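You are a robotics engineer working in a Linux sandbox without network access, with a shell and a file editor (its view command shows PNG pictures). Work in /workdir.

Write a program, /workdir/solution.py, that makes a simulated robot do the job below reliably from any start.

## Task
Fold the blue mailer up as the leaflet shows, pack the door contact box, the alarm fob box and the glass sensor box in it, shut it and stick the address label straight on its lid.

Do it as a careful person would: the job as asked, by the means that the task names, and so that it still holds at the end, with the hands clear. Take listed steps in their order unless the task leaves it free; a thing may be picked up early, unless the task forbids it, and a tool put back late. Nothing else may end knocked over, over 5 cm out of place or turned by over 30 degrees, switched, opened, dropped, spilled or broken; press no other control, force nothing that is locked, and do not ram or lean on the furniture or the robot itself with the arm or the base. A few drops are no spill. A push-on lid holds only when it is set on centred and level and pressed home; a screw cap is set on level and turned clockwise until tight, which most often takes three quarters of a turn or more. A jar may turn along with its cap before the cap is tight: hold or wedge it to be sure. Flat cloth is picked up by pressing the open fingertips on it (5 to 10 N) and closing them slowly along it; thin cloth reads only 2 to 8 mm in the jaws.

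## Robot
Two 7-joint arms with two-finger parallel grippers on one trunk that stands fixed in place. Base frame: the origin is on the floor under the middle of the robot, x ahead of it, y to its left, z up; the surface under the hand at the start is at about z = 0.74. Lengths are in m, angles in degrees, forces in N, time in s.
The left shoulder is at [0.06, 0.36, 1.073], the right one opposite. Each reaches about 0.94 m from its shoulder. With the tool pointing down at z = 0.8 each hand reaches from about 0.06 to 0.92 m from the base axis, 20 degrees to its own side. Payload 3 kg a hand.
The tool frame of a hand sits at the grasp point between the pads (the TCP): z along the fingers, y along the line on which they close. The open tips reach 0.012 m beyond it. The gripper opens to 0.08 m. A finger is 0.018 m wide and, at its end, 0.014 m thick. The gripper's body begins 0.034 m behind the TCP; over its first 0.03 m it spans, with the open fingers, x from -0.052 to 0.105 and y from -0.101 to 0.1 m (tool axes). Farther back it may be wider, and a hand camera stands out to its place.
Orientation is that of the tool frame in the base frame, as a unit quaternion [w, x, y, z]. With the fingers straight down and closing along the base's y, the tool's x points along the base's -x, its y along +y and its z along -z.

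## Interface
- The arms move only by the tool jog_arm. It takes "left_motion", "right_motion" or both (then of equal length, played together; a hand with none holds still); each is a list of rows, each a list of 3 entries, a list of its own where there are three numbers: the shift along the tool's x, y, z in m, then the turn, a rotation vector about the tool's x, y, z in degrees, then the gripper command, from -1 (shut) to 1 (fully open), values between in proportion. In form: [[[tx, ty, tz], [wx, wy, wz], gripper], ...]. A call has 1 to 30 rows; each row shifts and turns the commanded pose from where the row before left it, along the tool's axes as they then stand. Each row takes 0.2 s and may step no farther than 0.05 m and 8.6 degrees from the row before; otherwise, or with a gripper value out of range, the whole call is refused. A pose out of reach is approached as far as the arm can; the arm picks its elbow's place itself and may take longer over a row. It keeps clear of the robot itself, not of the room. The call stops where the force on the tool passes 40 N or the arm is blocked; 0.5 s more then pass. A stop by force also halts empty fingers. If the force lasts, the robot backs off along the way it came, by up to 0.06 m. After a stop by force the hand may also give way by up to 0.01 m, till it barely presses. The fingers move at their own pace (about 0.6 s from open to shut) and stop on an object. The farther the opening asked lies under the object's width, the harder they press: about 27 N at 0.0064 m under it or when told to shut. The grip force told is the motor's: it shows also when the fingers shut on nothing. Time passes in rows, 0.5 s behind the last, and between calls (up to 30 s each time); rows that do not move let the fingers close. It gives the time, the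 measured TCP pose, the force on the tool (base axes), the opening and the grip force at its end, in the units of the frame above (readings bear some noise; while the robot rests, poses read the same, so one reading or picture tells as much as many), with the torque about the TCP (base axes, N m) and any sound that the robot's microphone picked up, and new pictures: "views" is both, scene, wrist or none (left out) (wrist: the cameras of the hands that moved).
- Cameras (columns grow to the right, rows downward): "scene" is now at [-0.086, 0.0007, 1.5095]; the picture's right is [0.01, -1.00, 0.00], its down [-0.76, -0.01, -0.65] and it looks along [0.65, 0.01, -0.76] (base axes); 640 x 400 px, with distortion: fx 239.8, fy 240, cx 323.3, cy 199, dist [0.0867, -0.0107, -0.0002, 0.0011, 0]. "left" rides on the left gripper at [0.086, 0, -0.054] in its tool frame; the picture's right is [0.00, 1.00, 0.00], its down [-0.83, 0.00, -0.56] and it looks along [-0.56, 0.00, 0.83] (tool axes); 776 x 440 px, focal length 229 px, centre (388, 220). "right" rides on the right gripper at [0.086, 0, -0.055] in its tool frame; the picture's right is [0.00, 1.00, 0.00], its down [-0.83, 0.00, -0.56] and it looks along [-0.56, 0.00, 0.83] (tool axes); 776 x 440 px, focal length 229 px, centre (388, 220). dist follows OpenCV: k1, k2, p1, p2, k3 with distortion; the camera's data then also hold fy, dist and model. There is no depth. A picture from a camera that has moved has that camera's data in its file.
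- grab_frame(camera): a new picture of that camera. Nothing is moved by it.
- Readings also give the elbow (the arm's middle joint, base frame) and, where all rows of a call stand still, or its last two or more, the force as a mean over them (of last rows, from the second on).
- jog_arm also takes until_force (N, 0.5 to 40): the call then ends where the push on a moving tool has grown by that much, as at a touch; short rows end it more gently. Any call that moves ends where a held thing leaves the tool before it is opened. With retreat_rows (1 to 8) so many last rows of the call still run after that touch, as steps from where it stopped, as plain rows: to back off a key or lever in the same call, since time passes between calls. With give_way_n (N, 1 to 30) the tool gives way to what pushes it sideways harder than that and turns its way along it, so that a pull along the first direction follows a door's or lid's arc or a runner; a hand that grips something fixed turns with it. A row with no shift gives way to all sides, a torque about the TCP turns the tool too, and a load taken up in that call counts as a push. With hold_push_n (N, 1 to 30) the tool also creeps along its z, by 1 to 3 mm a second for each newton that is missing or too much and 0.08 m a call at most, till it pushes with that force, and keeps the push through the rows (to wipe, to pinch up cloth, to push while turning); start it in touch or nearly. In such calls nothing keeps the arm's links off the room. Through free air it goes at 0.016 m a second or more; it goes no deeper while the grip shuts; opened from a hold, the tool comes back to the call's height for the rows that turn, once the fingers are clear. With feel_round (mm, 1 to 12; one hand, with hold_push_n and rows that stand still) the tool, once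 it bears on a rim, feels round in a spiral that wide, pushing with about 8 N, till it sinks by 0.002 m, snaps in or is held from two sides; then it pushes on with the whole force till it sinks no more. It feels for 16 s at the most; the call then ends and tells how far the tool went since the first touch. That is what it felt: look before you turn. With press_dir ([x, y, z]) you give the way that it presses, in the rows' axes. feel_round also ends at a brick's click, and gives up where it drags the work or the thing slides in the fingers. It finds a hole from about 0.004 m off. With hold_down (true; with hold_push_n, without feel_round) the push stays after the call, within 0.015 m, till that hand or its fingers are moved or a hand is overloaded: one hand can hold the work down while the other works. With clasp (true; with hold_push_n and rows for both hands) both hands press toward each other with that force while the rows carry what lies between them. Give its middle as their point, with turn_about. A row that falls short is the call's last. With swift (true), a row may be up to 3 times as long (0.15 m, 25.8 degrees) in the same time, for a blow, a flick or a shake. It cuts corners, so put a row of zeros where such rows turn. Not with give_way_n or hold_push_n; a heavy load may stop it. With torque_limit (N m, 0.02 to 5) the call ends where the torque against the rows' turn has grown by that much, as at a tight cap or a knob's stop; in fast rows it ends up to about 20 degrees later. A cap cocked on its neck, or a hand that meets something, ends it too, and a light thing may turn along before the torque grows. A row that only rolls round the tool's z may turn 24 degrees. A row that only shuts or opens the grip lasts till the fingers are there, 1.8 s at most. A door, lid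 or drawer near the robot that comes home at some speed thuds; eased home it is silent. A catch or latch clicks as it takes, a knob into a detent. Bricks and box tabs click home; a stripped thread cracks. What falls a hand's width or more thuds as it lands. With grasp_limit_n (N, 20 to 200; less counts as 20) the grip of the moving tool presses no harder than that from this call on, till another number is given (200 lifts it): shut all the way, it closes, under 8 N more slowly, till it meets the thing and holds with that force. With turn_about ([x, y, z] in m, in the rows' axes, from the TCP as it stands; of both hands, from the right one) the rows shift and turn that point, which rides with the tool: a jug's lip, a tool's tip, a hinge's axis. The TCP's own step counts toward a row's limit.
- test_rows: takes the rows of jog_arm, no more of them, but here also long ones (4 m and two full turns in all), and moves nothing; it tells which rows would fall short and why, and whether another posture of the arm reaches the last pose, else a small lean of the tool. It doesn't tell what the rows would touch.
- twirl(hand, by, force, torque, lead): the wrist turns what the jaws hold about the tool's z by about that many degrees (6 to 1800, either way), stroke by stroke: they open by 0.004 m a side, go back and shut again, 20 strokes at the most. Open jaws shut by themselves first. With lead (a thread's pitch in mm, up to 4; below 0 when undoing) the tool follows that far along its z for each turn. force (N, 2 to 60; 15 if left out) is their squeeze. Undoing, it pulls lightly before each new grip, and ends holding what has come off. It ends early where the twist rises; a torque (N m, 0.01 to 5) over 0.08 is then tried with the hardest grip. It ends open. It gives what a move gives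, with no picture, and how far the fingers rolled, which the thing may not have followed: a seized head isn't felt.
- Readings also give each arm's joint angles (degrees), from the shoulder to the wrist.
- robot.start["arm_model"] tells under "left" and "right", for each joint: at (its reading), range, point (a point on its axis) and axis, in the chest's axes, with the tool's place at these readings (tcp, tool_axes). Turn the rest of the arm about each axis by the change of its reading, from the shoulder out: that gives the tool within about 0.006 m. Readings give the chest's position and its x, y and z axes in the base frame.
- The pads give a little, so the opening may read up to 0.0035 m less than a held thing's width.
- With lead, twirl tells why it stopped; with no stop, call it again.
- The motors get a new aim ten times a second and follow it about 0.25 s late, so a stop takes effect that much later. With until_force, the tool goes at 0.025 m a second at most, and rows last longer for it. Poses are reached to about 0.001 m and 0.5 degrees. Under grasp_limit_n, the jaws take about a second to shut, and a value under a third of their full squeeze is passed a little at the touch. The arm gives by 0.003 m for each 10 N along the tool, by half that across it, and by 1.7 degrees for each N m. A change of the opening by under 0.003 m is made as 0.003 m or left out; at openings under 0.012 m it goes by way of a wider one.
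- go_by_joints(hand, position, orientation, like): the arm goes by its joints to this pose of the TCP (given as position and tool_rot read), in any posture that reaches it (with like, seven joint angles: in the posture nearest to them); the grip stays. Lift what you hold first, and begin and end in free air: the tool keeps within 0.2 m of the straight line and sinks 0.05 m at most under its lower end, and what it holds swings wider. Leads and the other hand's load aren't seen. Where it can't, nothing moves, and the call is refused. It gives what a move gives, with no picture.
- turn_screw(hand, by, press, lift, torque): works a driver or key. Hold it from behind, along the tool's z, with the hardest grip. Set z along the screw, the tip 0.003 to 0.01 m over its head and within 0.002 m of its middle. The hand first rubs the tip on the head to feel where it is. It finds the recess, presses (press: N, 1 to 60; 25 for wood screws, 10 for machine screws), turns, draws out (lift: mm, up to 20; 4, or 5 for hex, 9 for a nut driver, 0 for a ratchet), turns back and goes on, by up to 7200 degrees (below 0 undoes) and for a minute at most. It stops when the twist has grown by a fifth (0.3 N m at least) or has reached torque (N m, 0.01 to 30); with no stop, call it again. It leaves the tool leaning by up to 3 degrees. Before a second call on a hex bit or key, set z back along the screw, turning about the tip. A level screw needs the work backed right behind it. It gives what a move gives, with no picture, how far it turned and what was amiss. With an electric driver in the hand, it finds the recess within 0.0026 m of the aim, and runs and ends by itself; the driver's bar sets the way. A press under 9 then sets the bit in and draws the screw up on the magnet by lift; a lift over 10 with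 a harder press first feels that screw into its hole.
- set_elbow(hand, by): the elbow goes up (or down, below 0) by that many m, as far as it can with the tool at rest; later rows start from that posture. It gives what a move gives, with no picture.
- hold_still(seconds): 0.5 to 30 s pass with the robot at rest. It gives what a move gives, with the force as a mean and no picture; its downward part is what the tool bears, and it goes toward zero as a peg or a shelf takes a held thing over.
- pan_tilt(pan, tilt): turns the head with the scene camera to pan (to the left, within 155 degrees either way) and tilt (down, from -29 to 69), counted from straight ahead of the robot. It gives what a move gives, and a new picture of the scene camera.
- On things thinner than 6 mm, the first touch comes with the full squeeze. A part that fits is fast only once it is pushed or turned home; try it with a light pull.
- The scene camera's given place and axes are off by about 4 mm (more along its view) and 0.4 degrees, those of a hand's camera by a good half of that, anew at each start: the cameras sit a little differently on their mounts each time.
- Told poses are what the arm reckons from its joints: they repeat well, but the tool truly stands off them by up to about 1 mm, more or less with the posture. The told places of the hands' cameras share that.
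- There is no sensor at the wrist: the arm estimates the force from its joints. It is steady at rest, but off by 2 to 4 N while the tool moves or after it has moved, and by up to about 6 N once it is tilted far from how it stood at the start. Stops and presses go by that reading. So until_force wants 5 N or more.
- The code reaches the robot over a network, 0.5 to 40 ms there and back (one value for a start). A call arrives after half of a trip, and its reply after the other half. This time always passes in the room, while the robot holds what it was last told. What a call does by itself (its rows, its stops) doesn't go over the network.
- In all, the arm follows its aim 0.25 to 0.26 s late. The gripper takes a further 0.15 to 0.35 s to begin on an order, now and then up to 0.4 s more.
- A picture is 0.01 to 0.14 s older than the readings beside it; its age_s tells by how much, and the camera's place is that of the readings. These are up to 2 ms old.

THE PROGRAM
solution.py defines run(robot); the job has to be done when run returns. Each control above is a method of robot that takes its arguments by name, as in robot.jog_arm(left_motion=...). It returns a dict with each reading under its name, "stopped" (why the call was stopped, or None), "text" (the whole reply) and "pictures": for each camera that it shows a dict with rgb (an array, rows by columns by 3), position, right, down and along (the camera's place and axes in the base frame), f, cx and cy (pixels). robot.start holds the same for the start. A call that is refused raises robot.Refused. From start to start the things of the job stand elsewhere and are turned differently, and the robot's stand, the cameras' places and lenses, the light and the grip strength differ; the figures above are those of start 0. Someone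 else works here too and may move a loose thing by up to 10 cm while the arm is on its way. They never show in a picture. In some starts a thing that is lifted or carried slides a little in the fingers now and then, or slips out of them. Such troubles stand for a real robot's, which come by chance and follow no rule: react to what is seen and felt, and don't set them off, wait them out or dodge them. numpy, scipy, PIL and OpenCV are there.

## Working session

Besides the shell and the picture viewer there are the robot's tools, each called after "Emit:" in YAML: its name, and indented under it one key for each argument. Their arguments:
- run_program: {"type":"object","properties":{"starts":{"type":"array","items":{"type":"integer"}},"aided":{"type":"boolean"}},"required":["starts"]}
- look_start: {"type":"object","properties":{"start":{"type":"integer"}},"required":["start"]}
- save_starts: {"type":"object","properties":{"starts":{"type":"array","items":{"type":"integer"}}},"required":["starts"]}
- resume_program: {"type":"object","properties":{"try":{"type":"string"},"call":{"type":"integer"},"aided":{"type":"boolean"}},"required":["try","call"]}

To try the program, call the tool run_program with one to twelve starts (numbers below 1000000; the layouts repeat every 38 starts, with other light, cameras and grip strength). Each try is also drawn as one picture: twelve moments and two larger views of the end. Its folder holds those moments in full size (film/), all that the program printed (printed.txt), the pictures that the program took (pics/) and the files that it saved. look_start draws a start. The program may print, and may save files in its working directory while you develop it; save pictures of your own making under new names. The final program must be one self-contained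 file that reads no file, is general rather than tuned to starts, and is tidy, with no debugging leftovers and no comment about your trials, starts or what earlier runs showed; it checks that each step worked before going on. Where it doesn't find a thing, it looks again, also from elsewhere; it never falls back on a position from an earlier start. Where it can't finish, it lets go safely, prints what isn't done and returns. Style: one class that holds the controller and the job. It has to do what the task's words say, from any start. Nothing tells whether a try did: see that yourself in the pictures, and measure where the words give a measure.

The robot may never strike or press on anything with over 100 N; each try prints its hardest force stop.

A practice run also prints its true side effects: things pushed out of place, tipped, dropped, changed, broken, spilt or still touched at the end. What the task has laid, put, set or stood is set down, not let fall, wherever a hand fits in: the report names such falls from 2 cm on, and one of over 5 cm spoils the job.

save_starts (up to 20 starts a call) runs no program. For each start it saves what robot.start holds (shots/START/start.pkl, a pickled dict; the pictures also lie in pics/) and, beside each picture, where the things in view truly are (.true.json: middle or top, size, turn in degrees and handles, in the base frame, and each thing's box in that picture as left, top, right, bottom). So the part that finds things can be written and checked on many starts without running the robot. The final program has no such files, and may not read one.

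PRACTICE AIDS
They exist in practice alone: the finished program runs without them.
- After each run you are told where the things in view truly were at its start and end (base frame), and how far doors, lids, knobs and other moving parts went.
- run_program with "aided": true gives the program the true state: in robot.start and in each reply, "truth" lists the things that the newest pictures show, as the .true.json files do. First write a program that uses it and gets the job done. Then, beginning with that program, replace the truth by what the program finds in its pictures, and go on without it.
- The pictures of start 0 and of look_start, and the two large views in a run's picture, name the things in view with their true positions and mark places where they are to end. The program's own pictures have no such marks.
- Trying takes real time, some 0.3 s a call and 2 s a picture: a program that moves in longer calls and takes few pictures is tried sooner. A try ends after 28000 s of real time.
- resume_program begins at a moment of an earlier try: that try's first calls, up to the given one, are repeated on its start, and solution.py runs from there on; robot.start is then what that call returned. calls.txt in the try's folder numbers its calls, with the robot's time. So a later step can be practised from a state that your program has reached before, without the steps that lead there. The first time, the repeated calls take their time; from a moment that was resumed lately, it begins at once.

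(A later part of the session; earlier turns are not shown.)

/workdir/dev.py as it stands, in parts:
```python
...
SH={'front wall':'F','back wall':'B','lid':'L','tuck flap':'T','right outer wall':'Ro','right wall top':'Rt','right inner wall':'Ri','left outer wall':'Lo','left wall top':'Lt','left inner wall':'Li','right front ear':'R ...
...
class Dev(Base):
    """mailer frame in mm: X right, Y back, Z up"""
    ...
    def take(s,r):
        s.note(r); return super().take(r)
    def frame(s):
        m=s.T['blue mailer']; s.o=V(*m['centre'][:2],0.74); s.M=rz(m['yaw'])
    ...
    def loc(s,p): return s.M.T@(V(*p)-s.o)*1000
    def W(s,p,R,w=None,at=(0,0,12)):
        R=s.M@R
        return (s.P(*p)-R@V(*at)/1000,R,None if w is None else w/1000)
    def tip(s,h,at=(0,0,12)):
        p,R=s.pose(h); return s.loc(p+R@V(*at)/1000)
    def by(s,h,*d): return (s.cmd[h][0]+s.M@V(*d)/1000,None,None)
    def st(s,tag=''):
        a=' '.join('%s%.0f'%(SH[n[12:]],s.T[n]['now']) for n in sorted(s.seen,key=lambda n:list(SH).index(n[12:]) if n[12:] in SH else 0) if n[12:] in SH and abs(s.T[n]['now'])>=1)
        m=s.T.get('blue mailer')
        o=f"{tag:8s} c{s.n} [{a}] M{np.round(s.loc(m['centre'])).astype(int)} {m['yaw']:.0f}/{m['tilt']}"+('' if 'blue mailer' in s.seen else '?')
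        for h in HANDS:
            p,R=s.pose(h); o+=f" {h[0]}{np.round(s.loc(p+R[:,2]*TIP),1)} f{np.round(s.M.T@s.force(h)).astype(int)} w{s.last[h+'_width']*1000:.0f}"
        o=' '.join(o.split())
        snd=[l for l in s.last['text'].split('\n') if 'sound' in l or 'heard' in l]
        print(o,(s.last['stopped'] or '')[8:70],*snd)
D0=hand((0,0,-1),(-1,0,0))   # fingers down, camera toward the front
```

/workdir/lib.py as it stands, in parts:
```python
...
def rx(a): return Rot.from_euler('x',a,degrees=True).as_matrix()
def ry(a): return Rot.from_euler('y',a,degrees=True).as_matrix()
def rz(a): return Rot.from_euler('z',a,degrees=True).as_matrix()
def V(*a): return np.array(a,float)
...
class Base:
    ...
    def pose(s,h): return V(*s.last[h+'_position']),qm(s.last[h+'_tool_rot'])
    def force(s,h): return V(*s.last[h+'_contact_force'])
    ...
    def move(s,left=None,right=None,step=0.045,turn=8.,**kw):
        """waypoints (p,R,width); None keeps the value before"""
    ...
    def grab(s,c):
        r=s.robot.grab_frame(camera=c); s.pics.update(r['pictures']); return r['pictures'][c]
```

Emit:
run_program:
  starts: [12]
  aided: true

```text
start 12: the program ran to its end; ended at 18 s after 15 calls; force stops 1, the hardest at 40 N; side effects: post box is still touched; picture: runs/007_start12/film.png
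truly, at the start (base frame, m): blue mailer middle [0.468, -0.073, 0.741], turned -90.0 degrees; door contact box middle [0.514, 0.309, 0.753], turned 4.0 degrees; blue mailer inside top [0.472, -0.073, 0.743], turned -90.0 degrees; alarm fob box middle [0.505, 0.387, 0.752], turned 7.0 degrees; glass sensor box middle [0.496, 0.464, 0.753], turned 10.0 degrees; address label middle [0.395, -0.405, 0.815], turned -70.0 degrees; blue mailer back wall middle [0.563, -0.074, 0.741], turned to -0.0 degrees (shut 90.0, open 0.0); blue mailer right back ear middle [0.561, -0.19, 0.741], turned to 0.0 degrees (shut 90.0, open 0.0); blue mailer right outer wall middle [0.468, -0.202, 0.741], turned to -0.0 degrees (shut 90.0, open 0.0); blue mailer lid middle [0.656, -0.074, 0.741], turned to -0.0 degrees (shut 90.0, open 0.0); blue mailer right lid wing middle [0.655, -0.182, 0.741], turned to 0.0 degrees (shut 90.0, open 0.0); blue mailer right wall top middle [0.468, -0.241, 0.741], turned to 0.0 degrees (shut 90.0, open 0.0); yellow pick tray middle [0.505, 0.387, 0.746], turned 7.0 degrees; blue mailer left back ear middle [0.562, 0.043, 0.741], turned to 0.0 degrees (shut 90.0, open 0.0); blue mailer right inner wall middle [0.467, -0.28, 0.741], turned to 0.0 degrees (shut 90.0, open 0.0); blue mailer front wall middle [0.374, -0.073, 0.741], turned to 0.0 degrees (shut 90.0, open 0.0)
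truly, at the end (base frame, m): blue mailer middle [0.477, -0.073, 0.741], turned -90.0 degrees; door contact box middle [0.514, 0.309, 0.753], turned 4.0 degrees; blue mailer inside top [0.481, -0.073, 0.743], turned -90.0 degrees; alarm fob box middle [0.505, 0.387, 0.752], turned 7.0 degrees; glass sensor box middle [0.496, 0.464, 0.753], turned 10.0 degrees; address label middle [0.395, -0.405, 0.815], turned -70.0 degrees; blue mailer back wall middle [0.571, -0.073, 0.741], turned to -0.0 degrees (shut 90.0, open 0.0); blue mailer front wall middle [0.383, -0.074, 0.742], turned to 0.0 degrees (shut 90.0, open 0.0); blue mailer right front ear middle [0.384, -0.19, 0.742], turned to 0.0 degrees (shut 90.0, open 0.0); blue mailer left back ear middle [0.569, 0.043, 0.742], turned to 0.0 degrees (shut 90.0, open 0.0); blue mailer left outer wall middle [0.476, 0.056, 0.742], turned to 0.0 degrees (shut 90.0, open 0.0); blue mailer right back ear middle [0.57, -0.189, 0.742], turned to 0.0 degrees (shut 90.0, open 0.0); blue mailer lid middle [0.664, -0.073, 0.742], turned to 0.0 degrees (shut 90.0, open 0.0); blue mailer left wall top middle [0.476, 0.095, 0.742], turned to 0.0 degrees (shut 90.0, open 0.0); blue mailer right outer wall middle [0.477, -0.202, 0.741], turned to -0.0 degrees (shut 90.0, open 0.0); blue mailer left front ear middle [0.383, 0.043, 0.742], turned to 0.0 degrees (shut 90.0, open 0.0)
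truly, parts that move: blue mailer back wall turns from 90 (shut) to 0 (open) degrees: -0 at the start, -0 to -0 on the way, -0 at the end; blue mailer right back ear turns from 90 (shut) to 0 (open) degrees: 0 at the start, 0 to 0 on the way, 0 at the end; blue mailer right outer wall turns from 90 (shut) to 0 (open) degrees: -0 at the start, -0 to -0 on the way, -0 at the end; blue mailer lid turns from 90 (shut) to 0 (open) degrees: -0 at the start, -0 to -0 on the way, 0 at the end; blue mailer right lid wing turns from 90 (shut) to 0 (open) degrees: 0 at the start, 0 to 0 on the way, 0 at the end; blue mailer right wall top turns from 90 (shut) to 0 (open) degrees: 0 at the start, 0 to 0 on the way, 0 at the end; blue mailer left back ear turns from 90 (shut) to 0 (open) degrees: 0 at the start, 0 to 0 on the way, 0 at the end; blue mailer right inner wall turns from 90 (shut) to 0 (open) degrees: 0 at the start, 0 to 0 on the way, 0 at the end
hold c4 [] M[1 0 1] -90/0 l[-19.8 44.7 6.7] f[-3 -2 9] w0 r[ 29.6 -144.7 10.2] f[2 0 2] w0 
table c5 [] M[1 1 1] -90/0 l[-19.5 44.5 6.9] f[-1 0 2] w0 r[ 29.8 -144.8 1.1] f[1 1 0] w10 in row 1 (right hand): the force on the tool passed its limit 
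edge c7 [] M[0 9 2] -90/0 l[-19.7 44.8 6.9] f[-1 1 2] w0 r[ 29.8 -130.1 1.2] f[ 1 -2 0] w0 
5 c8 [] M[0 9 2] -90/0 l[-19.7 44.8 6.9] f[-1 0 1] w0 r[ 29.9 -129.3 7. ] f[ 0 -1 0] w0 
10 c9 [] M[0 9 1] -90/0 l[-19.7 44.8 6.9] f[-1 0 2] w0 r[ 30.3 -128.2 13. ] f[ 1 0 -1] w0 
20 c10 [] M[0 9 1] -90/0 l[-19.7 44.8 6.9] f[-1 0 2] w0 r[ 30.2 -125.5 24.7] f[ 2 -1 -2] w0 
30 c11 [] M[0 9 1] -90/0 l[-19.7 44.8 6.9] f[-1 0 2] w0 r[ 30.4 -120.7 36.4] f[ 2 -1 -1] w0 
45 c12 [] M[0 9 1] -90/0 l[-19.7 44.8 6.9] f[-1 0 1] w0 r[ 30.1 -109.2 45.8] f[ 1 -1 0] w0 
60 c13 [] M[0 9 1] -90/0 l[-19.7 44.8 6.9] f[-1 0 1] w0 r[ 30.3 -95. 56. ] f[0 0 0] w0
```

```bash
cd /workdir; python3 - <<'E'
s=open('dev.py').read()
s=s.replace("    def st(s,tag=''):","""    def hold(s,h,n,rows=6,d=(0,0,-1)):
        R=s.cmd[h][1]
        r=s.take(s.robot.jog_arm(**{h+'_motion':[[[0,0,0],[0,0,0],s.w[h]/.04-1]]*rows},hold_push_n=n,hold_down=True,press_dir=(R.T@s.M@V(*d)).tolist()))
        s.cmd[h]=s.pose(h); return r
    def st(s,tag=''):""")
open('dev.py','w').write(s)
E
cat > solution.py <<'E'
import sys; sys.path.insert(0,'/workdir')
from dev import *
def run(robot):
    b=Dev(robot); b.frame(); W=b.W
    H=rx(-25)@D0
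    b.move(right=W((0,-170,150),D0,0),left=W((-150,60,200),D0,0),views='both')
    b.move(right=W((30,-145,5),D0,0),left=[W((-20,45,100),H,0),W((-20,45,9),H,0)])
    b.hold('left',15); b.st('hold'); print(b.last['text'][-300:])
    for z in (2,1,0,-1,-2,-3):
        b.move(right=W((30,-145,z),D0,0),step=.001); b.st('z%d'%z)
    z=0
    b.move(right=W((30,-145,z),D0,0),views='wrist')
    for y in (-139,-138,-137,-136):
        b.move(right=W((30,y,z),D0,0),step=.001); b.st('y%d'%y)
    for a in (5,10,20,30,45,60):
        t=np.radians(a)
        b.move(right=W((30,y+70*(1-np.cos(t)),z+70*np.sin(t)*(1 if a<40 else .9)),D0,0),step=.003); b.st(str(a))
    b.grab('right');b.grab('left')
E
```

```text
(no output)
```

Emit:
run_program:
  starts: [12]
  aided: true

```text
start 12: the program ran to its end; ended at 24 s after 22 calls; force stops 0; side effects: post box is still touched; picture: runs/008_start12/film.png
truly, at the start (base frame, m): blue mailer middle [0.468, -0.073, 0.741], turned -90.0 degrees; door contact box middle [0.514, 0.309, 0.753], turned 4.0 degrees; blue mailer inside top [0.472, -0.073, 0.743], turned -90.0 degrees; alarm fob box middle [0.505, 0.387, 0.752], turned 7.0 degrees; glass sensor box middle [0.496, 0.464, 0.753], turned 10.0 degrees; address label middle [0.395, -0.405, 0.815], turned -70.0 degrees; blue mailer back wall middle [0.563, -0.074, 0.741], turned to -0.0 degrees (shut 90.0, open 0.0); blue mailer right back ear middle [0.561, -0.19, 0.741], turned to 0.0 degrees (shut 90.0, open 0.0); blue mailer right outer wall middle [0.468, -0.202, 0.741], turned to -0.0 degrees (shut 90.0, open 0.0); blue mailer lid middle [0.656, -0.074, 0.741], turned to -0.0 degrees (shut 90.0, open 0.0); blue mailer right lid wing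 middle [0.655, -0.182, 0.741], turned to 0.0 degrees (shut 90.0, open 0.0); blue mailer right wall top middle [0.468, -0.241, 0.741], turned to 0.0 degrees (shut 90.0, open 0.0); yellow pick tray middle [0.505, 0.387, 0.746], turned 7.0 degrees; blue mailer left back ear middle [0.562, 0.043, 0.741], turned to 0.0 degrees (shut 90.0, open 0.0); blue mailer right inner wall middle [0.467, -0.28, 0.741], turned to 0.0 degrees (shut 90.0, open 0.0); blue mailer front wall middle [0.374, -0.073, 0.741], turned to 0.0 degrees (shut 90.0, open 0.0)
truly, at the end (base frame, m): blue mailer middle [0.47, -0.074, 0.741], turned -90.0 degrees; door contact box middle [0.514, 0.309, 0.753], turned 4.0 degrees; blue mailer inside top [0.474, -0.074, 0.743], turned -90.0 degrees; alarm fob box middle [0.505, 0.387, 0.752], turned 7.0 degrees; glass sensor box middle [0.496, 0.464, 0.753], turned 10.0 degrees; address label middle [0.395, -0.405, 0.815], turned -70.0 degrees; blue mailer back wall middle [0.565, -0.074, 0.741], turned to 0.0 degrees (shut 90.0, open 0.0); blue mailer front wall middle [0.376, -0.074, 0.742], turned to 1.3 degrees (shut 90.0, open 0.0); blue mailer left back ear middle [0.563, 0.043, 0.742], turned to 0.0 degrees (shut 90.0, open 0.0); blue mailer right front ear middle [0.377, -0.19, 0.742], turned to 0.0 degrees (shut 90.0, open 0.0); blue mailer left outer wall middle [0.47, 0.055, 0.742], turned to 0.0 degrees (shut 90.0, open 0.0); blue mailer lid middle [0.657, -0.074, 0.742], turned to 0.0 degrees (shut 90.0, open 0.0); blue mailer right back ear middle [0.563, -0.19, 0.742], turned to 0.0 degrees (shut 90.0, open 0.0); blue mailer left wall top middle [0.47, 0.094, 0.742], turned to -0.0 degrees (shut 90.0, open 0.0); blue mailer right outer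 wall middle [0.47, -0.203, 0.742], turned to 0.0 degrees (shut 90.0, open 0.0); blue mailer left front ear middle [0.377, 0.042, 0.742], turned to 0.0 degrees (shut 90.0, open 0.0)
truly, parts that move: blue mailer back wall turns from 90 (shut) to 0 (open) degrees: -0 at the start, -0 to -0 on the way, 0 at the end; blue mailer right back ear turns from 90 (shut) to 0 (open) degrees: 0 at the start, 0 to 0 on the way, 0 at the end; blue mailer right outer wall turns from 90 (shut) to 0 (open) degrees: -0 at the start, -0 to -0 on the way, 0 at the end; blue mailer lid turns from 90 (shut) to 0 (open) degrees: -0 at the start, -0 to -0 on the way, 0 at the end; blue mailer right lid wing turns from 90 (shut) to 0 (open) degrees: 0 at the start, 0 to 0 on the way, 0 at the end; blue mailer right wall top turns from 90 (shut) to 0 (open) degrees: 0 at the start, 0 to 0 on the way, 0 at the end; blue mailer left back ear turns from 90 (shut) to 0 (open) degrees: 0 at the start, 0 to 0 on the way, 0 at the end; blue mailer right inner wall turns from 90 (shut) to 0 (open) degrees: 0 at the start, 0 to 0 on the way, 0 at the end
hold c3 [] M[1 0 1] -90/0 l[-19.5 45.4 6.6] f[-1 -2 14] w0 r[ 30. -145. 4.6] f[2 1 1] w0 
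joint angles: [36.5, 19.6, 2.9, 157.7, -20.5, 3.0, 59.9]
right_elbow: [0.205, -0.2469, 1.343]
left joints allow a turn about the tool's z of: [270.0, -100.0]
chest position: [-0.0001, -0.0002, 1.0729]
chest axes: [[1.0, 0.0, 0.0002], [0.0, 1.0, 0.0], [-0.0002, 0.0, 1.0]]
head pan, tilt: [-4.9, 54.9]
z2 c4 [] M[1 1 1] -90/0 l[-19.5 45.4 6.6] f[-2 -2 15] w0 r[ 29.9 -144.4 1.7] f[2 0 1] w0 
z1 c5 [] M[1 1 1] -90/0 l[-19.5 45.4 6.6] f[-2 -3 16] w0 r[ 29.8 -145. 1.3] f[2 1 1] w0 
z0 c6 [] M[1 1 1] -90/0 l[-19.5 45.4 6.6] f[-1 -2 14] w0 r[ 29.5 -145. 0.5] f[2 1 1] w0 
z-1 c7 [] M[1 1 1] -90/0 l[-19.5 45.4 6.6] f[-2 -3 16] w0 r[ 29.5 -144.5 0.4] f[2 0 4] w0 
z-2 c8 [] M[1 1 1] -90/0 l[-19.4 45.4 6.6] f[-1 -1 13] w0 r[ 29.5 -144.5 0.4] f[ 3 -1 8] w0 
z-3 c9 [] M[1 1 1] -90/0 l[-19.4 45.4 6.6] f[-2 -2 16] w0 r[ 29.5 -144.5 0.4] f[ 4 0 10] w0 
y-139 c11 [] M[1 1 1] -90/0 l[-19.4 45.4 6.6] f[-2 -3 16] w0 r[ 29.6 -138.8 0.5] f[3 0 0] w0 
y-138 c12 [] M[1 1 2] -90/0 l[-19.4 45.5 6.6] f[-2 -3 16] w0 r[ 29.6 -138.2 0.4] f[ 2 0 -1] w0 
y-137 c13 [] M[1 1 2] -90/0 l[-19.4 45.5 6.6] f[-2 -2 16] w0 r[ 29.7 -138.1 0.4] f[ 2 -2 0] w0 
y-136 c14 [] M[1 1 1] -90/0 l[-19.2 46.2 6.7] f[-2 -1 15] w0 r[ 30.2 -137.2 0.4] f[ 3 -3 0] w0 
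5 c15 [F1] M[1 2 1] -90/0 l[-19.2 46.6 6.7] f[-1 0 15] w0 r[ 29.9 -135.7 5.9] f[2 1 0] w0 
10 c16 [F1] M[1 2 1] -90/0 l[-19.2 46.6 6.7] f[-1 0 15] w0 r[ 29.9 -134.7 11.9] f[ 1 1 -1] w0 
20 c17 [F1] M[1 2 1] -90/0 l[-19.2 46.6 6.7] f[-1 -1 15] w0 r[ 29.6 -131.1 23.9] f[-1 0 0] w0 
30 c18 [F1] M[1 2 1] -90/0 l[-19.2 46.6 6.7] f[-1 -1 15] w0 r[ 30. -126.9 35.3] f[0 0 0] w0 
45 c19 [F1] M[1 2 1] -90/0 l[-19.2 46.6 6.7] f[-1 0 15] w0 r[ 30.3 -115.9 44.3] f[ 0 -1 0] w0 
60 c20 [F1] M[1 2 1] -90/0 l[-19.2 46.6 6.7] f[-1 -1 15] w0 r[ 29.6 -101.2 55.1] f[ 1 -1 1] w0
```

```bash
cd /workdir; cat > solution.py <<'E'
import sys; sys.path.insert(0,'/workdir')
from dev import *
def run(robot):
    b=Dev(robot); b.frame(); W=b.W
    H=rx(-25)@D0
    b.move(right=W((0,-170,150),D0,0),left=W((-150,60,200),D0,0),views='both')
    b.move(right=W((30,-145,25),D0,0),left=[W((-20,45,100),H,0),W((-20,45,9),H,0)])
    b.hold('left',25); b.st('hold')
    D9=rz(-90)@D0   # tool y along +Y
    def F(): return b.T['blue mailer front wall']['now']
    V_=[('side0',D0,0,(9,0,12),(-9,0,12)),('side4',rx(4)@D0,0,(9,0,12),(-9,0,12)),
        ('back0',D9,0,(0,-14,12),(0,14,12)),('back4',rx(4)@D9,0,(0,-14,12),(0,14,12)),
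        ('pad4',rx(4)@D9,80,(0,-54,12),(0,-40,12)),('side-20',rx(-20)@D0,0,(-9,0,12),(-9,0,12))]
    b.grab('right')
    for name,R,w,heel,toe in V_:
      for N in (5,10):
        dz=(R@(V(*toe)-V(*heel)))[2]
        y0=b.loc(b.T['blue mailer']['centre'])[1]-129
        b.move(right=[W((30,y0-6,20),R,w,toe),W((30,y0-5,3+dz),R,w,toe)])
        b.move(right=W((30,y0-3,dz+0.2),R,w,toe),step=.001)
        Rr=b.cmd['right'][1]; pd=(Rr.T@b.M@V(0,1,0)).tolist()
        b.take(robot.jog_arm(right_motion=[[[0,0,0],[0,0,0],w/40-1]]*5,hold_push_n=N,press_dir=pd))
        print(name,N,'tip',b.tip('right',toe).round(1),'f',(b.M.T@b.force('right')).round(0),'F',F(),end=' | ')
        up=(Rr.T@V(0,0,.001)).tolist()
        b.take(robot.jog_arm(right_motion=[[up,[0,0,0],w/40-1]]*5,hold_push_n=N,press_dir=pd))
        print(b.tip('right',toe).round(1),(b.M.T@b.force('right')).round(0),'F',F(),b.loc(b.T['blue mailer']['centre']).round(0))
        b.cmd['right']=b.pose('right')
        b.move(right=[b.by('right',0,-25,0),b.by('right',0,-25,25)]); b.cmd['right']=b.pose('right')
        if F()>2:
            print('rest',F())
            b.move(right=[W((30,-140,40),D0,0),W((30,-110,40),D0,0),W((30,-110,3),D0,0),W((30,-110,30),D0,0)],step=.01); print('flat',F())
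E
```

```text
(no output)
```

Emit:
run_program:
  starts: [12]
  aided: true

```text
start 12: the program ran to its end; ended at 84 s after 64 calls; force stops 0; side effects: post box is still touched; picture: runs/009_start12/film.png
truly, at the start (base frame, m): blue mailer middle [0.468, -0.073, 0.741], turned -90.0 degrees; door contact box middle [0.514, 0.309, 0.753], turned 4.0 degrees; blue mailer inside top [0.472, -0.073, 0.743], turned -90.0 degrees; alarm fob box middle [0.505, 0.387, 0.752], turned 7.0 degrees; glass sensor box middle [0.496, 0.464, 0.753], turned 10.0 degrees; address label middle [0.395, -0.405, 0.815], turned -70.0 degrees; blue mailer back wall middle [0.563, -0.074, 0.741], turned to -0.0 degrees (shut 90.0, open 0.0); blue mailer right back ear middle [0.561, -0.19, 0.741], turned to 0.0 degrees (shut 90.0, open 0.0); blue mailer right outer wall middle [0.468, -0.202, 0.741], turned to -0.0 degrees (shut 90.0, open 0.0); blue mailer lid middle [0.656, -0.074, 0.741], turned to -0.0 degrees (shut 90.0, open 0.0); blue mailer right lid wing middle [0.655, -0.182, 0.741], turned to 0.0 degrees (shut 90.0, open 0.0); blue mailer right wall top middle [0.468, -0.241, 0.741], turned to 0.0 degrees (shut 90.0, open 0.0); yellow pick tray middle [0.505, 0.387, 0.746], turned 7.0 degrees; blue mailer left back ear middle [0.562, 0.043, 0.741], turned to 0.0 degrees (shut 90.0, open 0.0); blue mailer right inner wall middle [0.467, -0.28, 0.741], turned to 0.0 degrees (shut 90.0, open 0.0); blue mailer front wall middle [0.374, -0.073, 0.741], turned to 0.0 degrees (shut 90.0, open 0.0)
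truly, at the end (base frame, m): blue mailer middle [0.472, -0.075, 0.741], turned -90.0 degrees; door contact box middle [0.514, 0.309, 0.753], turned 4.0 degrees; blue mailer inside top [0.476, -0.075, 0.743], turned -90.0 degrees; alarm fob box middle [0.505, 0.387, 0.752], turned 7.0 degrees; glass sensor box middle [0.496, 0.464, 0.753], turned 10.0 degrees; address label middle [0.395, -0.405, 0.815], turned -70.0 degrees; blue mailer back wall middle [0.567, -0.075, 0.742], turned to 0.0 degrees (shut 90.0, open 0.0); blue mailer front wall middle [0.378, -0.074, 0.742], turned to 0.7 degrees (shut 90.0, open 0.0); blue mailer left back ear middle [0.566, 0.041, 0.742], turned to 0.0 degrees (shut 90.0, open 0.0); blue mailer left outer wall middle [0.473, 0.054, 0.742], turned to 0.0 degrees (shut 90.0, open 0.0); blue mailer right front ear middle [0.379, -0.191, 0.742], turned to 0.0 degrees (shut 90.0, open 0.0); blue mailer lid middle [0.66, -0.075, 0.742], turned to -0.0 degrees (shut 90.0, open 0.0); blue mailer right back ear middle [0.565, -0.191, 0.742], turned to 0.0 degrees (shut 90.0, open 0.0); blue mailer left wall top middle [0.473, 0.093, 0.742], turned to -0.0 degrees (shut 90.0, open 0.0); blue mailer right outer wall middle [0.472, -0.204, 0.742], turned to 0.0 degrees (shut 90.0, open 0.0); blue mailer left lid wing middle [0.66, 0.033, 0.742], turned to 0.0 degrees (shut 90.0, open 0.0)
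truly, parts that move: blue mailer back wall turns from 90 (shut) to 0 (open) degrees: -0 at the start, -0 to 0.1 on the way, 0 at the end; blue mailer right back ear turns from 90 (shut) to 0 (open) degrees: 0 at the start, 0 to 0 on the way, 0 at the end; blue mailer right outer wall turns from 90 (shut) to 0 (open) degrees: -0 at the start, -0 to -0 on the way, 0 at the end; blue mailer lid turns from 90 (shut) to 0 (open) degrees: -0 at the start, -0 to -0 on the way, -0 at the end; blue mailer right lid wing turns from 90 (shut) to 0 (open) degrees: 0 at the start, 0 to 0 on the way, 0 at the end; blue mailer right wall top turns from 90 (shut) to 0 (open) degrees: 0 at the start, 0 to 0 on the way, 0 at the end; blue mailer left back ear turns from 90 (shut) to 0 (open) degrees: 0 at the start, 0 to 0 on the way, 0 at the end; blue mailer right inner wall turns from 90 (shut) to 0 (open) degrees: 0 at the start, 0 to 0 on the way, 0 at the end
hold c3 [] M[1 1 2] -90/0 l[-19.6 45.9 6.6] f[-7 -7 26] w0 r[ 30.1 -145.2 25.1] f[2 0 1] w0 
side0 5 tip [  29.9 -128.4    0.3] f [ 2. -5.  1.] F -0.0 | [  30.3 -128.3    4.5] [ 2. -5. -1.] F 1.3 [1. 2. 2.]
side0 10 tip [  29.5 -127.6    0.3] f [  1. -11.   5.] F 1.2 | [  30.  -127.3    3.6] [ 0. -7. -1.] F 2.3 [1. 2. 2.]
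side4 5 tip [  30.4 -127.4    1.5] f [-1. -5.  1.] F 0.9 | [  30.1 -125.6    6.9] [ 1. -1.  0.] F 1.2 [1. 2. 2.]
side4 10 tip [  30.3 -127.     1.6] f [ 3. -9.  0.] F 0.7 | [  29.5 -123.7    6.2] [ 0. -2. -2.] F 1.2 [2. 3. 1.]
back0 5 tip [  31.  -126.3    0.5] f [ 4. -5.  1.] F 1.1 | [  31.1 -126.1    3.8] [ 3. -4. -2.] F 4.0 [2. 3. 2.]
back0 10 tip [  30.4 -126.1    0. ] f [ 1. -8.  0.] F 0.6 | [  30.4 -125.6    3.6] [ 0. -7. -2.] F 3.3 [2. 3. 2.]
back4 5 tip [  30.4 -125.9    2. ] f [ 1. -1.  1.] F 0.8 | [  30.2 -125.5    6.4] [ 1. -4. -0.] F 3.9 [2. 3. 2.]
back4 10 tip [  29.9 -125.5    1.9] f [-0. -9.  2.] F 0.6 | [  30.1 -124.6    6.4] [-2. -9. -0.] F 4.1 [2. 4. 2.]
pad4 5 tip [  30.1 -126.2    1.1] f [ 0. -4.  0.] F 0.5 | [  30.2 -126.3    5.5] [-0. -4. -1.] F 3.8 [2. 4. 2.]
pad4 10 tip [  29.8 -125.     1.2] f [ 2. -8.  0.] F 0.9 | [  29.7 -125.     5.5] [  0. -10.  -1.] F 4.2 [2. 4. 2.]
side-20 5 tip [  30.2 -129.2   20.4] f [2. 1. 2.] F 0.7 | [  30.5 -128.4   20.6] [2. 1. 2.] F 0.7 [2. 4. 1.]
side-20 10 tip [  29.5 -134.7   24.3] f [-0.  0.  2.] F 0.7 | [  29.5 -134.7   24.3] [-0.  0.  2.] F 0.7 [2. 4. 1.]
```

```bash
cd /workdir; cat >> dev.py <<'E'
def push(b,h,n,d,rows):
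    R=b.cmd[h][1]; g=b.w[h]/.04-1
    r=b.take(b.robot.jog_arm(**{h+'_motion':[[(R.T@b.M@V(*x)/1000).tolist(),[0,0,0],g] for x in rows]},hold_push_n=n,press_dir=(R.T@b.M@V(*d)).tolist()))
    b.cmd[h]=b.pose(h); return r
def A(b,k): return b.T['blue mailer '+[n for n in SH if SH[n]==k][0]]['now']
cosd=lambda a:np.cos(np.radians(a))
sind=lambda a:np.sin(np.radians(a))
E
cat > solution.py <<'E'
import sys; sys.path.insert(0,'/workdir')
from dev import *
def run(robot):
    b=Dev(robot); b.frame(); W=b.W
    D9=rz(-90)@D0   # tool y along +Y
    H=ry(-25)@D9
    R=rz(90)@D0; toe=(0,-14,12)
    b.move(right=W((0,-170,150),R,0),left=W((-150,0,200),H,0),views='both')
    b.move(right=W((30,-135,4),R,0,toe),left=[W((-120,0,100),H,0),W((-120,0,9),H,0)])
    b.hold('left',20); b.st('hold')
    b.move(right=W((30,-131,.3),R,0,toe),step=.001)
    push(b,'right',6,(0,1,0),[(0,0,0)]*4+[(0,0,1)]*3+[(0,0,2)]*5); b.st('lift')
    def at(t,back=0):
        d=min(10,t*t/500)
        if t<=90: return W((30,-58-70*cosd(t)-1.5*sind(t)-back,70*sind(t)-d),R,0,toe)
        return W((30,-58-60*cosd(t)-1.5*sind(t)-back,60*sind(t)-1.5*cosd(t)),R,0,toe)
    last=10
    for t in (30,60,90,110,130,150):
        b.move(right=[at(x) for x in range(last+5,t+1,5)]); b.st(str(t))
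        last=max(10,t-50)
        b.move(right=[at(x) for x in range(t-5,last-1,-5)]); print('  back',A(b,'F'),end=' ')
        b.take(robot.hold_still(seconds=5)); print(A(b,'F'))
    b.move(right=W((30,-150,70),R,0,toe),views='both'); b.st()
    for i in range(4):
        b.take(robot.hold_still(seconds=15)); print(A(b,'F'))
E
```

```text
(no output)
```

Emit:
run_program:
  starts: [12]
  aided: true

```text
start 12: the program ran to its end; ended at 140 s after 28 calls; force stops 0; side effects: post box left side is still touched; picture: runs/010_start12/film.png
truly, at the start (base frame, m): blue mailer middle [0.468, -0.073, 0.741], turned -90.0 degrees; door contact box middle [0.514, 0.309, 0.753], turned 4.0 degrees; blue mailer inside top [0.472, -0.073, 0.743], turned -90.0 degrees; alarm fob box middle [0.505, 0.387, 0.752], turned 7.0 degrees; glass sensor box middle [0.496, 0.464, 0.753], turned 10.0 degrees; address label middle [0.395, -0.405, 0.815], turned -70.0 degrees; blue mailer back wall middle [0.563, -0.074, 0.741], turned to -0.0 degrees (shut 90.0, open 0.0); blue mailer right back ear middle [0.561, -0.19, 0.741], turned to 0.0 degrees (shut 90.0, open 0.0); blue mailer right outer wall middle [0.468, -0.202, 0.741], turned to -0.0 degrees (shut 90.0, open 0.0); blue mailer lid middle [0.656, -0.074, 0.741], turned to -0.0 degrees (shut 90.0, open 0.0); blue mailer right lid wing middle [0.655, -0.182, 0.741], turned to 0.0 degrees (shut 90.0, open 0.0); blue mailer right wall top middle [0.468, -0.241, 0.741], turned to 0.0 degrees (shut 90.0, open 0.0); yellow pick tray middle [0.505, 0.387, 0.746], turned 7.0 degrees; blue mailer left back ear middle [0.562, 0.043, 0.741], turned to 0.0 degrees (shut 90.0, open 0.0); blue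 mailer right inner wall middle [0.467, -0.28, 0.741], turned to 0.0 degrees (shut 90.0, open 0.0); blue mailer front wall middle [0.374, -0.073, 0.741], turned to 0.0 degrees (shut 90.0, open 0.0)
truly, at the end (base frame, m): blue mailer middle [0.474, -0.074, 0.742], turned -88.0 degrees; door contact box middle [0.514, 0.309, 0.753], turned 4.0 degrees; blue mailer inside top [0.478, -0.073, 0.743], turned -88.0 degrees; alarm fob box middle [0.505, 0.387, 0.752], turned 7.0 degrees; glass sensor box middle [0.496, 0.464, 0.753], turned 10.0 degrees; address label middle [0.395, -0.405, 0.815], turned -70.0 degrees; blue mailer left outer wall middle [0.47, 0.055, 0.741], turned to -0.0 degrees (shut 90.0, open 0.0); blue mailer left wall top middle [0.469, 0.094, 0.741], turned to 0.2 degrees (shut 90.0, open 0.0); blue mailer left inner wall middle [0.468, 0.132, 0.742], turned to -0.0 degrees (shut 90.0, open 0.0); blue mailer left front ear middle [0.377, 0.04, 0.742], turned to 0.9 degrees (shut 90.0, open 0.0); blue mailer left back ear middle [0.564, 0.045, 0.742], turned to 0.8 degrees (shut 90.0, open 0.0); blue mailer front wall middle [0.38, -0.076, 0.742], turned to 0.0 degrees (shut 90.0, open 0.0); blue mailer right front ear middle [0.384, -0.192, 0.742], turned to -0.0 degrees (shut 90.0, open 0.0); blue mailer back wall middle [0.568, -0.071, 0.742], turned to -0.0 degrees (shut 90.0, open 0.0); blue mailer left lid wing middle [0.658, 0.04, 0.742], turned to 1.0 degrees (shut 90.0, open 0.0); blue mailer right outer wall middle [0.477, -0.202, 0.743], turned to 3.1 degrees (shut 90.0, open 0.0)
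truly, parts that move: blue mailer back wall turns from 90 (shut) to 0 (open) degrees: -0 at the start, -0 to 1 on the way, -0 at the end; blue mailer right back ear turns from 90 (shut) to 0 (open) degrees: 0 at the start, 0 to 0 on the way, 0 at the end; blue mailer right outer wall turns from 90 (shut) to 0 (open) degrees: -0 at the start, -0 to 4.2 on the way, 3.1 at the end; blue mailer lid turns from 90 (shut) to 0 (open) degrees: -0 at the start, -0 to -0 on the way, -0 at the end; blue mailer right lid wing turns from 90 (shut) to 0 (open) degrees: 0 at the start, 0 to 0 on the way, 0 at the end; blue mailer right wall top turns from 90 (shut) to 0 (open) degrees: 0 at the start, 0 to 2.1 on the way, 2.1 at the end; blue mailer left back ear turns from 90 (shut) to 0 (open) degrees: 0 at the start, 0 to 6.8 on the way, 0.8 at the end; blue mailer right inner wall turns from 90 (shut) to 0 (open) degrees: 0 at the start, 0 to 0 on the way, 0 at the end
hold c3 [] M[0 0 1] -90/0 l[-120.5 0.1 6.5] f[-1 -4 20] w0 r[ 30.1 -149.4 4.3] f[ 2 0 -1] w0 
lift c5 [F6 Lo2 Lf2 Lb2 Lw2] M[0 3 5] -89/2 l[-120.7 1.3 6.8] f[ 0 0 19] w0 r[ 30.8 -139.1 12.9] f[ 2 -3 -4] w0 
30 c6 [F12 B1 Lo7 Lf6 Lb7 Lw4] M[ 0 6 13] -88/7 l[-120.1 2.1 6.5] f[ 2 2 20] w0 r[ 30. -134.2 32.8] f[ 3 -5 -5] w0 
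  back -0.0 0.0
60 c9 [Ro4 Lw1] M[1 6 2] -88/0 l[-120.1 2.1 6.5] f[ 2 2 20] w0 r[ 29.7 -107.2 54.5] f[ 1 -1 0] w0 
  back 0.0 0.0
90 c12 [Ro4 Rt2] M[1 6 2] -88/0 l[-120.1 2. 6.5] f[ 1 1 21] w0 r[ 29.2 -71.9 60.5] f[ 0 -1 1] w0 
  back 0.0 0.0
110 c15 [Ro4 Rt2] M[1 6 2] -88/0 l[-120.1 2. 6.5] f[ 1 1 20] w0 r[ 29.5 -52.1 57.9] f[-1 -1 0] w0 
  back 0.0 0.0
130 c18 [Ro4 Rt2] M[1 6 2] -88/0 l[-120.1 2. 6.5] f[ 1 1 21] w0 r[ 29.5 -32.9 48. ] f[0 0 1] w0 
  back 0.0 0.0
150 c21 [Ro4 Rt2] M[1 6 2] -88/0 l[-120.2 2. 6.5] f[ 1 1 21] w0 r[ 29.2 -19.7 33. ] f[2 0 1] w0 
  back 0.0 0.0
c24 [Ro3 Lw1] M[1 6 2] -88/0 l[-120.2 2. 6.5] f[ 0 0 21] w0 r[ 29.7 -162.1 70.7] f[0 1 2] w0 
0.0
0.0
0.0
0.0
```

```bash
cd /workdir; cat > solution.py <<'E'
import sys; sys.path.insert(0,'/workdir')
from dev import *
def run(robot):
    b=Dev(robot); b.frame(); W=b.W
    H=rx(-35)@D0
    R=rz(90)@D0; toe=(0,-14,12)
    b.move(right=W((50,-170,150),R,0),left=W((-150,60,200),H,0),views='both')
    b.move(right=W((50,-135,4),R,0,toe),left=[W((-20,10,100),H,0),W((-20,10,10),H,0)])
    b.hold('left',20); b.st('hold')
    b.move(right=W((50,-131,.3),R,0,toe),step=.001)
    push(b,'right',6,(0,1,0),[(0,0,0)]*4+[(0,0,1)]*3+[(0,0,2)]*3); b.st('lift')
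    push(b,'right',6,(0,1,0),[(0,0,2)]*5); b.st('lift')
    push(b,'right',6,(0,1,0),[(0,0,2)]*5); b.st('lift')
    push(b,'right',6,(0,1,0),[(0,0,2)]*5); b.st('lift')
    def at(t,back=0):
        d=min(10,t*t/500); Rt=rx(min(40,max(0,t-30)*.7))@R
        if t<=90: return W((50,-58-70*cosd(t)-1.5*sind(t)-back,70*sind(t)-d),Rt,0,toe)
        return W((50,-58-60*cosd(t)-1.5*sind(t)-back,60*sind(t)-1.5*cosd(t)),Rt,0,toe)
    last=35
    for t in (60,90,110,130):
        b.move(right=[at(x) for x in range(last+5,t+1,5)]); b.st(str(t))
        last=max(30,t-60)
        b.move(right=[at(x) for x in range(t-5,last-1,-5)]); print('  back',A(b,'F'),end=' ')
        b.take(robot.hold_still(seconds=5)); print(A(b,'F'))
    b.move(right=W((50,-150,70),R,0,toe),views='both'); b.st()
    for i in range(3):
        b.take(robot.hold_still(seconds=15)); print(A(b,'F'))
E
```

```text
(no output)
```

Emit:
run_program:
  starts: [12]
  aided: true

```text
start 12: the program ran to its end; ended at 108 s after 24 calls; force stops 0; side effects: post box is still touched; picture: runs/011_start12/film.png
truly, at the start (base frame, m): blue mailer middle [0.468, -0.073, 0.741], turned -90.0 degrees; door contact box middle [0.514, 0.309, 0.753], turned 4.0 degrees; blue mailer inside top [0.472, -0.073, 0.743], turned -90.0 degrees; alarm fob box middle [0.505, 0.387, 0.752], turned 7.0 degrees; glass sensor box middle [0.496, 0.464, 0.753], turned 10.0 degrees; address label middle [0.395, -0.405, 0.815], turned -70.0 degrees; blue mailer back wall middle [0.563, -0.074, 0.741], turned to -0.0 degrees (shut 90.0, open 0.0); blue mailer right back ear middle [0.561, -0.19, 0.741], turned to 0.0 degrees (shut 90.0, open 0.0); blue mailer right outer wall middle [0.468, -0.202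, 0.741], turned to -0.0 degrees (shut 90.0, open 0.0); blue mailer lid middle [0.656, -0.074, 0.741], turned to -0.0 degrees (shut 90.0, open 0.0); blue mailer right lid wing middle [0.655, -0.182, 0.741], turned to 0.0 degrees (shut 90.0, open 0.0); blue mailer right wall top middle [0.468, -0.241, 0.741], turned to 0.0 degrees (shut 90.0, open 0.0); yellow pick tray middle [0.505, 0.387, 0.746], turned 7.0 degrees; blue mailer left back ear middle [0.562, 0.043, 0.741], turned to 0.0 degrees (shut 90.0, open 0.0); blue mailer right inner wall middle [0.467, -0.28, 0.741], turned to 0.0 degrees (shut 90.0, open 0.0); blue mailer front wall middle [0.374, -0.073, 0.741], turned to 0.0 degrees (shut 90.0, open 0.0)
truly, at the end (base frame, m): blue mailer middle [0.471, -0.074, 0.741], turned -90.0 degrees; door contact box middle [0.514, 0.309, 0.753], turned 4.0 degrees; blue mailer inside top [0.475, -0.074, 0.743], turned -90.0 degrees; alarm fob box middle [0.505, 0.387, 0.752], turned 7.0 degrees; glass sensor box middle [0.496, 0.464, 0.753], turned 10.0 degrees; address label middle [0.395, -0.405, 0.815], turned -70.0 degrees; blue mailer back wall middle [0.565, -0.074, 0.741], turned to 0.0 degrees (shut 90.0, open 0.0); blue mailer left outer wall middle [0.471, 0.055, 0.741], turned to 0.0 degrees (shut 90.0, open 0.0); blue mailer front wall middle [0.377, -0.074, 0.742], turned to 0.0 degrees (shut 90.0, open 0.0); blue mailer left back ear middle [0.564, 0.042, 0.742], turned to 0.0 degrees (shut 90.0, open 0.0); blue mailer right front ear middle [0.378, -0.191, 0.742], turned to 0.0 degrees (shut 90.0, open 0.0); blue mailer left front ear middle [0.377, 0.042, 0.742], turned to 0.0 degrees (shut 90.0, open 0.0); blue mailer left wall top middle [0.471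, 0.094, 0.741], turned to -0.0 degrees (shut 90.0, open 0.0); blue mailer right outer wall middle [0.471, -0.203, 0.741], turned to 0.0 degrees (shut 90.0, open 0.0); blue mailer right back ear middle [0.564, -0.191, 0.742], turned to 0.0 degrees (shut 90.0, open 0.0); blue mailer lid middle [0.658, -0.074, 0.741], turned to -0.0 degrees (shut 90.0, open 0.0)
truly, parts that move: blue mailer back wall turns from 90 (shut) to 0 (open) degrees: -0 at the start, -0 to -0 on the way, 0 at the end; blue mailer right back ear turns from 90 (shut) to 0 (open) degrees: 0 at the start, 0 to 0 on the way, 0 at the end; blue mailer right outer wall turns from 90 (shut) to 0 (open) degrees: -0 at the start, -0 to -0 on the way, 0 at the end; blue mailer lid turns from 90 (shut) to 0 (open) degrees: -0 at the start, -0 to -0 on the way, -0 at the end; blue mailer right lid wing turns from 90 (shut) to 0 (open) degrees: 0 at the start, 0 to 0 on the way, 0 at the end; blue mailer right wall top turns from 90 (shut) to 0 (open) degrees: 0 at the start, 0 to 0 on the way, 0 at the end; blue mailer left back ear turns from 90 (shut) to 0 (open) degrees: 0 at the start, 0 to 0 on the way, 0 at the end; blue mailer right inner wall turns from 90 (shut) to 0 (open) degrees: 0 at the start, 0 to 0 on the way, 0 at the end
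hold c3 [] M[1 1 1] -90/0 l[-19.9 10.5 7.9] f[-3 -4 19] w0 r[ 49.9 -148.9 4.4] f[ 2 -1 0] w0 
lift c5 [F6] M[1 2 1] -90/0 l[-19.8 11.5 8.2] f[-3 -3 21] w0 r[ 50.2 -140.8 8.2] f[ 3 -3 -3] w0 
lift c6 [] M[1 3 1] -90/0 l[-19.5 12.6 7.9] f[-3 -1 20] w0 r[ 49.2 -136.9 19.7] f[ 2 0 -2] w0 
lift c7 [] M[1 3 1] -90/0 l[-19.5 12.6 7.9] f[-3 -1 20] w0 r[ 49.9 -128.1 29.7] f[ 3 -1 0] w0 
lift c8 [] M[1 3 1] -90/0 l[-19.5 12.6 7.9] f[-3 -2 20] w0 r[ 50. -124. 39.6] f[ 2 -1 0] w0 
60 c9 [] M[1 3 1] -90/0 l[-19.5 12.6 7.9] f[-2 -1 19] w0 r[ 49.5 -107.2 48.7] f[1 1 1] w0 
  back 0.0 0.0
90 c12 [] M[1 3 1] -90/0 l[-19.4 12.6 7.9] f[-2 -1 20] w0 r[ 50.1 -69.9 50.8] f[ 0 -1 -2] w0 
  back 0.0 0.0
110 c15 [] M[1 3 1] -90/0 l[-19.4 12.6 7.9] f[-2 -1 20] w0 r[ 49.6 -49.1 48. ] f[ 0 -1 0] w0 
  back 0.0 0.0
130 c18 [] M[1 3 1] -90/0 l[-19.3 12.6 7.9] f[-2 -1 20] w0 r[ 50.1 -31. 38. ] f[1 0 0] w0 
  back 0.0 0.0
c21 [] M[1 3 1] -90/0 l[-19.3 12.6 7.9] f[-2 0 19] w0 r[ 50.4 -163.5 70.6] f[ 0 1 -1] w0 
0.0
0.0
0.0
```

```bash
cd /workdir; cat > solution.py <<'E'
import sys; sys.path.insert(0,'/workdir')
from dev import *
def run(robot):
    b=Dev(robot); b.frame(); W=b.W
    H=rx(-35)@D0
    R=rz(90)@D0; toe=(0,-14,12)
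    b.move(right=W((50,-170,150),R,0),left=W((-150,60,200),H,0),views='both')
    b.move(right=W((50,-135,4),R,0,toe),left=[W((-20,10,100),H,0),W((-20,10,10),H,0)])
    b.hold('left',28); b.st('hold')
    b.move(right=W((50,-131,.3),R,0,toe),step=.001)
    push(b,'right',10,(0,1,0),[(0,0,0)]*5); b.st('lift')
    for i in range(10):
        push(b,'right',10,(0,1,0),[(0,0,1.5)]*2); b.st('lift')
        if i in(1,3,5): b.grab('left')
        if i>0 and A(b,'F')<2: break
E
```

```text
(no output)
```

Emit:
run_program:
  starts: [12]
  aided: true

```text
start 12: the program ran to its end; ended at 19 s after 18 calls; force stops 0; side effects: post box is still touched; post box front is still touched; picture: runs/012_start12/film.png
truly, at the start (base frame, m): blue mailer middle [0.468, -0.073, 0.741], turned -90.0 degrees; door contact box middle [0.514, 0.309, 0.753], turned 4.0 degrees; blue mailer inside top [0.472, -0.073, 0.743], turned -90.0 degrees; alarm fob box middle [0.505, 0.387, 0.752], turned 7.0 degrees; glass sensor box middle [0.496, 0.464, 0.753], turned 10.0 degrees; address label middle [0.395, -0.405, 0.815], turned -70.0 degrees; blue mailer back wall middle [0.563, -0.074, 0.741], turned to -0.0 degrees (shut 90.0, open 0.0); blue mailer right back ear middle [0.561, -0.19, 0.741], turned to 0.0 degrees (shut 90.0, open 0.0); blue mailer right outer wall middle [0.468, -0.202, 0.741], turned to -0.0 degrees (shut 90.0, open 0.0); blue mailer lid middle [0.656, -0.074, 0.741], turned to -0.0 degrees (shut 90.0, open 0.0); blue mailer right lid wing middle [0.655, -0.182, 0.741], turned to 0.0 degrees (shut 90.0, open 0.0); blue mailer right wall top middle [0.468, -0.241, 0.741], turned to 0.0 degrees (shut 90.0, open 0.0); yellow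 pick tray middle [0.505, 0.387, 0.746], turned 7.0 degrees; blue mailer left back ear middle [0.562, 0.043, 0.741], turned to 0.0 degrees (shut 90.0, open 0.0); blue mailer right inner wall middle [0.467, -0.28, 0.741], turned to 0.0 degrees (shut 90.0, open 0.0); blue mailer front wall middle [0.374, -0.073, 0.741], turned to 0.0 degrees (shut 90.0, open 0.0)
truly, at the end (base frame, m): blue mailer middle [0.472, -0.074, 0.741], turned -90.0 degrees; door contact box middle [0.514, 0.309, 0.753], turned 4.0 degrees; blue mailer inside top [0.476, -0.074, 0.743], turned -90.0 degrees; alarm fob box middle [0.505, 0.387, 0.752], turned 7.0 degrees; glass sensor box middle [0.496, 0.464, 0.753], turned 10.0 degrees; address label middle [0.395, -0.405, 0.815], turned -70.0 degrees; blue mailer front wall middle [0.381, -0.075, 0.756], turned to 24.1 degrees (shut 90.0, open 0.0); blue mailer back wall middle [0.567, -0.074, 0.742], turned to 0.0 degrees (shut 90.0, open 0.0); blue mailer right front ear middle [0.383, -0.191, 0.755], turned to 0.0 degrees (shut 90.0, open 0.0); blue mailer left outer wall middle [0.472, 0.055, 0.742], turned to 0.0 degrees (shut 90.0, open 0.0); blue mailer left back ear middle [0.565, 0.042, 0.742], turned to 0.0 degrees (shut 90.0, open 0.0); blue mailer left front ear middle [0.382, 0.042, 0.755], turned to 0.0 degrees (shut 90.0, open 0.0); blue mailer left wall top middle [0.472, 0.093, 0.742], turned to -0.0 degrees (shut 90.0, open 0.0); blue mailer right outer wall middle [0.473, -0.203, 0.742], turned to 0.0 degrees (shut 90.0, open 0.0); blue mailer right back ear middle [0.566, -0.19, 0.742], turned to 0.0 degrees (shut 90.0, open 0.0); blue mailer lid middle [0.66, -0.074, 0.742], turned to -0.0 degrees (shut 90.0, open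 0.0)
truly, parts that move: blue mailer back wall turns from 90 (shut) to 0 (open) degrees: -0 at the start, -0 to -0 on the way, 0 at the end; blue mailer right back ear turns from 90 (shut) to 0 (open) degrees: 0 at the start, 0 to 0 on the way, 0 at the end; blue mailer right outer wall turns from 90 (shut) to 0 (open) degrees: -0 at the start, -0 to -0 on the way, 0 at the end; blue mailer lid turns from 90 (shut) to 0 (open) degrees: -0 at the start, -0 to -0 on the way, -0 at the end; blue mailer right lid wing turns from 90 (shut) to 0 (open) degrees: 0 at the start, 0 to 0 on the way, 0 at the end; blue mailer right wall top turns from 90 (shut) to 0 (open) degrees: 0 at the start, 0 to 0 on the way, 0 at the end; blue mailer left back ear turns from 90 (shut) to 0 (open) degrees: 0 at the start, 0 to 0 on the way, 0 at the end; blue mailer right inner wall turns from 90 (shut) to 0 (open) degrees: 0 at the start, 0 to 0 on the way, 0 at the end
hold c3 [] M[1 1 1] -90/0 l[-20. 10.5 7.8] f[-5 -6 27] w0 r[ 49.8 -149.1 4.2] f[ 2 -1 0] w0 
lift c5 [] M[1 2 1] -90/0 l[-19.4 11.8 7.9] f[-5 -4 28] w0 r[ 50.5 -140.7 0.6] f[ 3 -7 1] w0 
lift c6 [F2] M[1 3 1] -90/0 l[-19.4 12.8 7.9] f[-4 -3 27] w0 r[ 50.9 -139.6 3.2] f[ 3 -6 -1] w0 
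lift c7 [F4] M[1 3 1] -90/0 l[-19.4 13. 7.9] f[-4 -2 26] w0 r[ 51.2 -139.4 5.2] f[ 2 -8 -1] w0 
lift c8 [F6] M[1 3 1] -90/0 l[-19.4 13. 7.9] f[-5 -4 29] w0 r[ 51.3 -138.4 8.5] f[ 3 -8 -2] w0 
lift c9 [F9] M[1 3 1] -90/0 l[-19.4 13.1 7.9] f[-5 -4 29] w0 r[ 51.1 -138. 11.4] f[ 4 -8 -2] w0 
lift c10 [F11] M[1 4 1] -90/0 l[-19.4 14.2 7.8] f[-4 -3 29] w0 r[ 51.1 -136.9 14.6] f[ 5 -7 -2] w0 
lift c11 [F13] M[1 4 1] -90/0 l[-19.4 14.2 7.8] f[-5 -3 28] w0 r[ 51.1 -136.2 17.1] f[ 3 -9 -2] w0 
lift c12 [F16] M[1 4 1] -90/0 l[-19.4 14.2 7.8] f[-5 -2 28] w0 r[ 51.2 -135.3 20. ] f[ 1 -8 -2] w0 
lift c13 [F18] M[1 4 1] -90/0 l[-19.4 14.2 7.8] f[-5 -3 28] w0 r[ 51.1 -134.5 22.9] f[ 4 -7 -2] w0 
lift c14 [F21] M[1 4 1] -90/0 l[-19.4 14.3 7.8] f[-4 -2 28] w0 r[ 51.1 -133.3 26.1] f[ 1 -8 -1] w0 
lift c15 [F24] M[1 4 1] -90/0 l[-19.4 14.3 7.8] f[-4 -3 29] w0 r[ 51. -132.1 29.9] f[ 1 -7 0] w0
```

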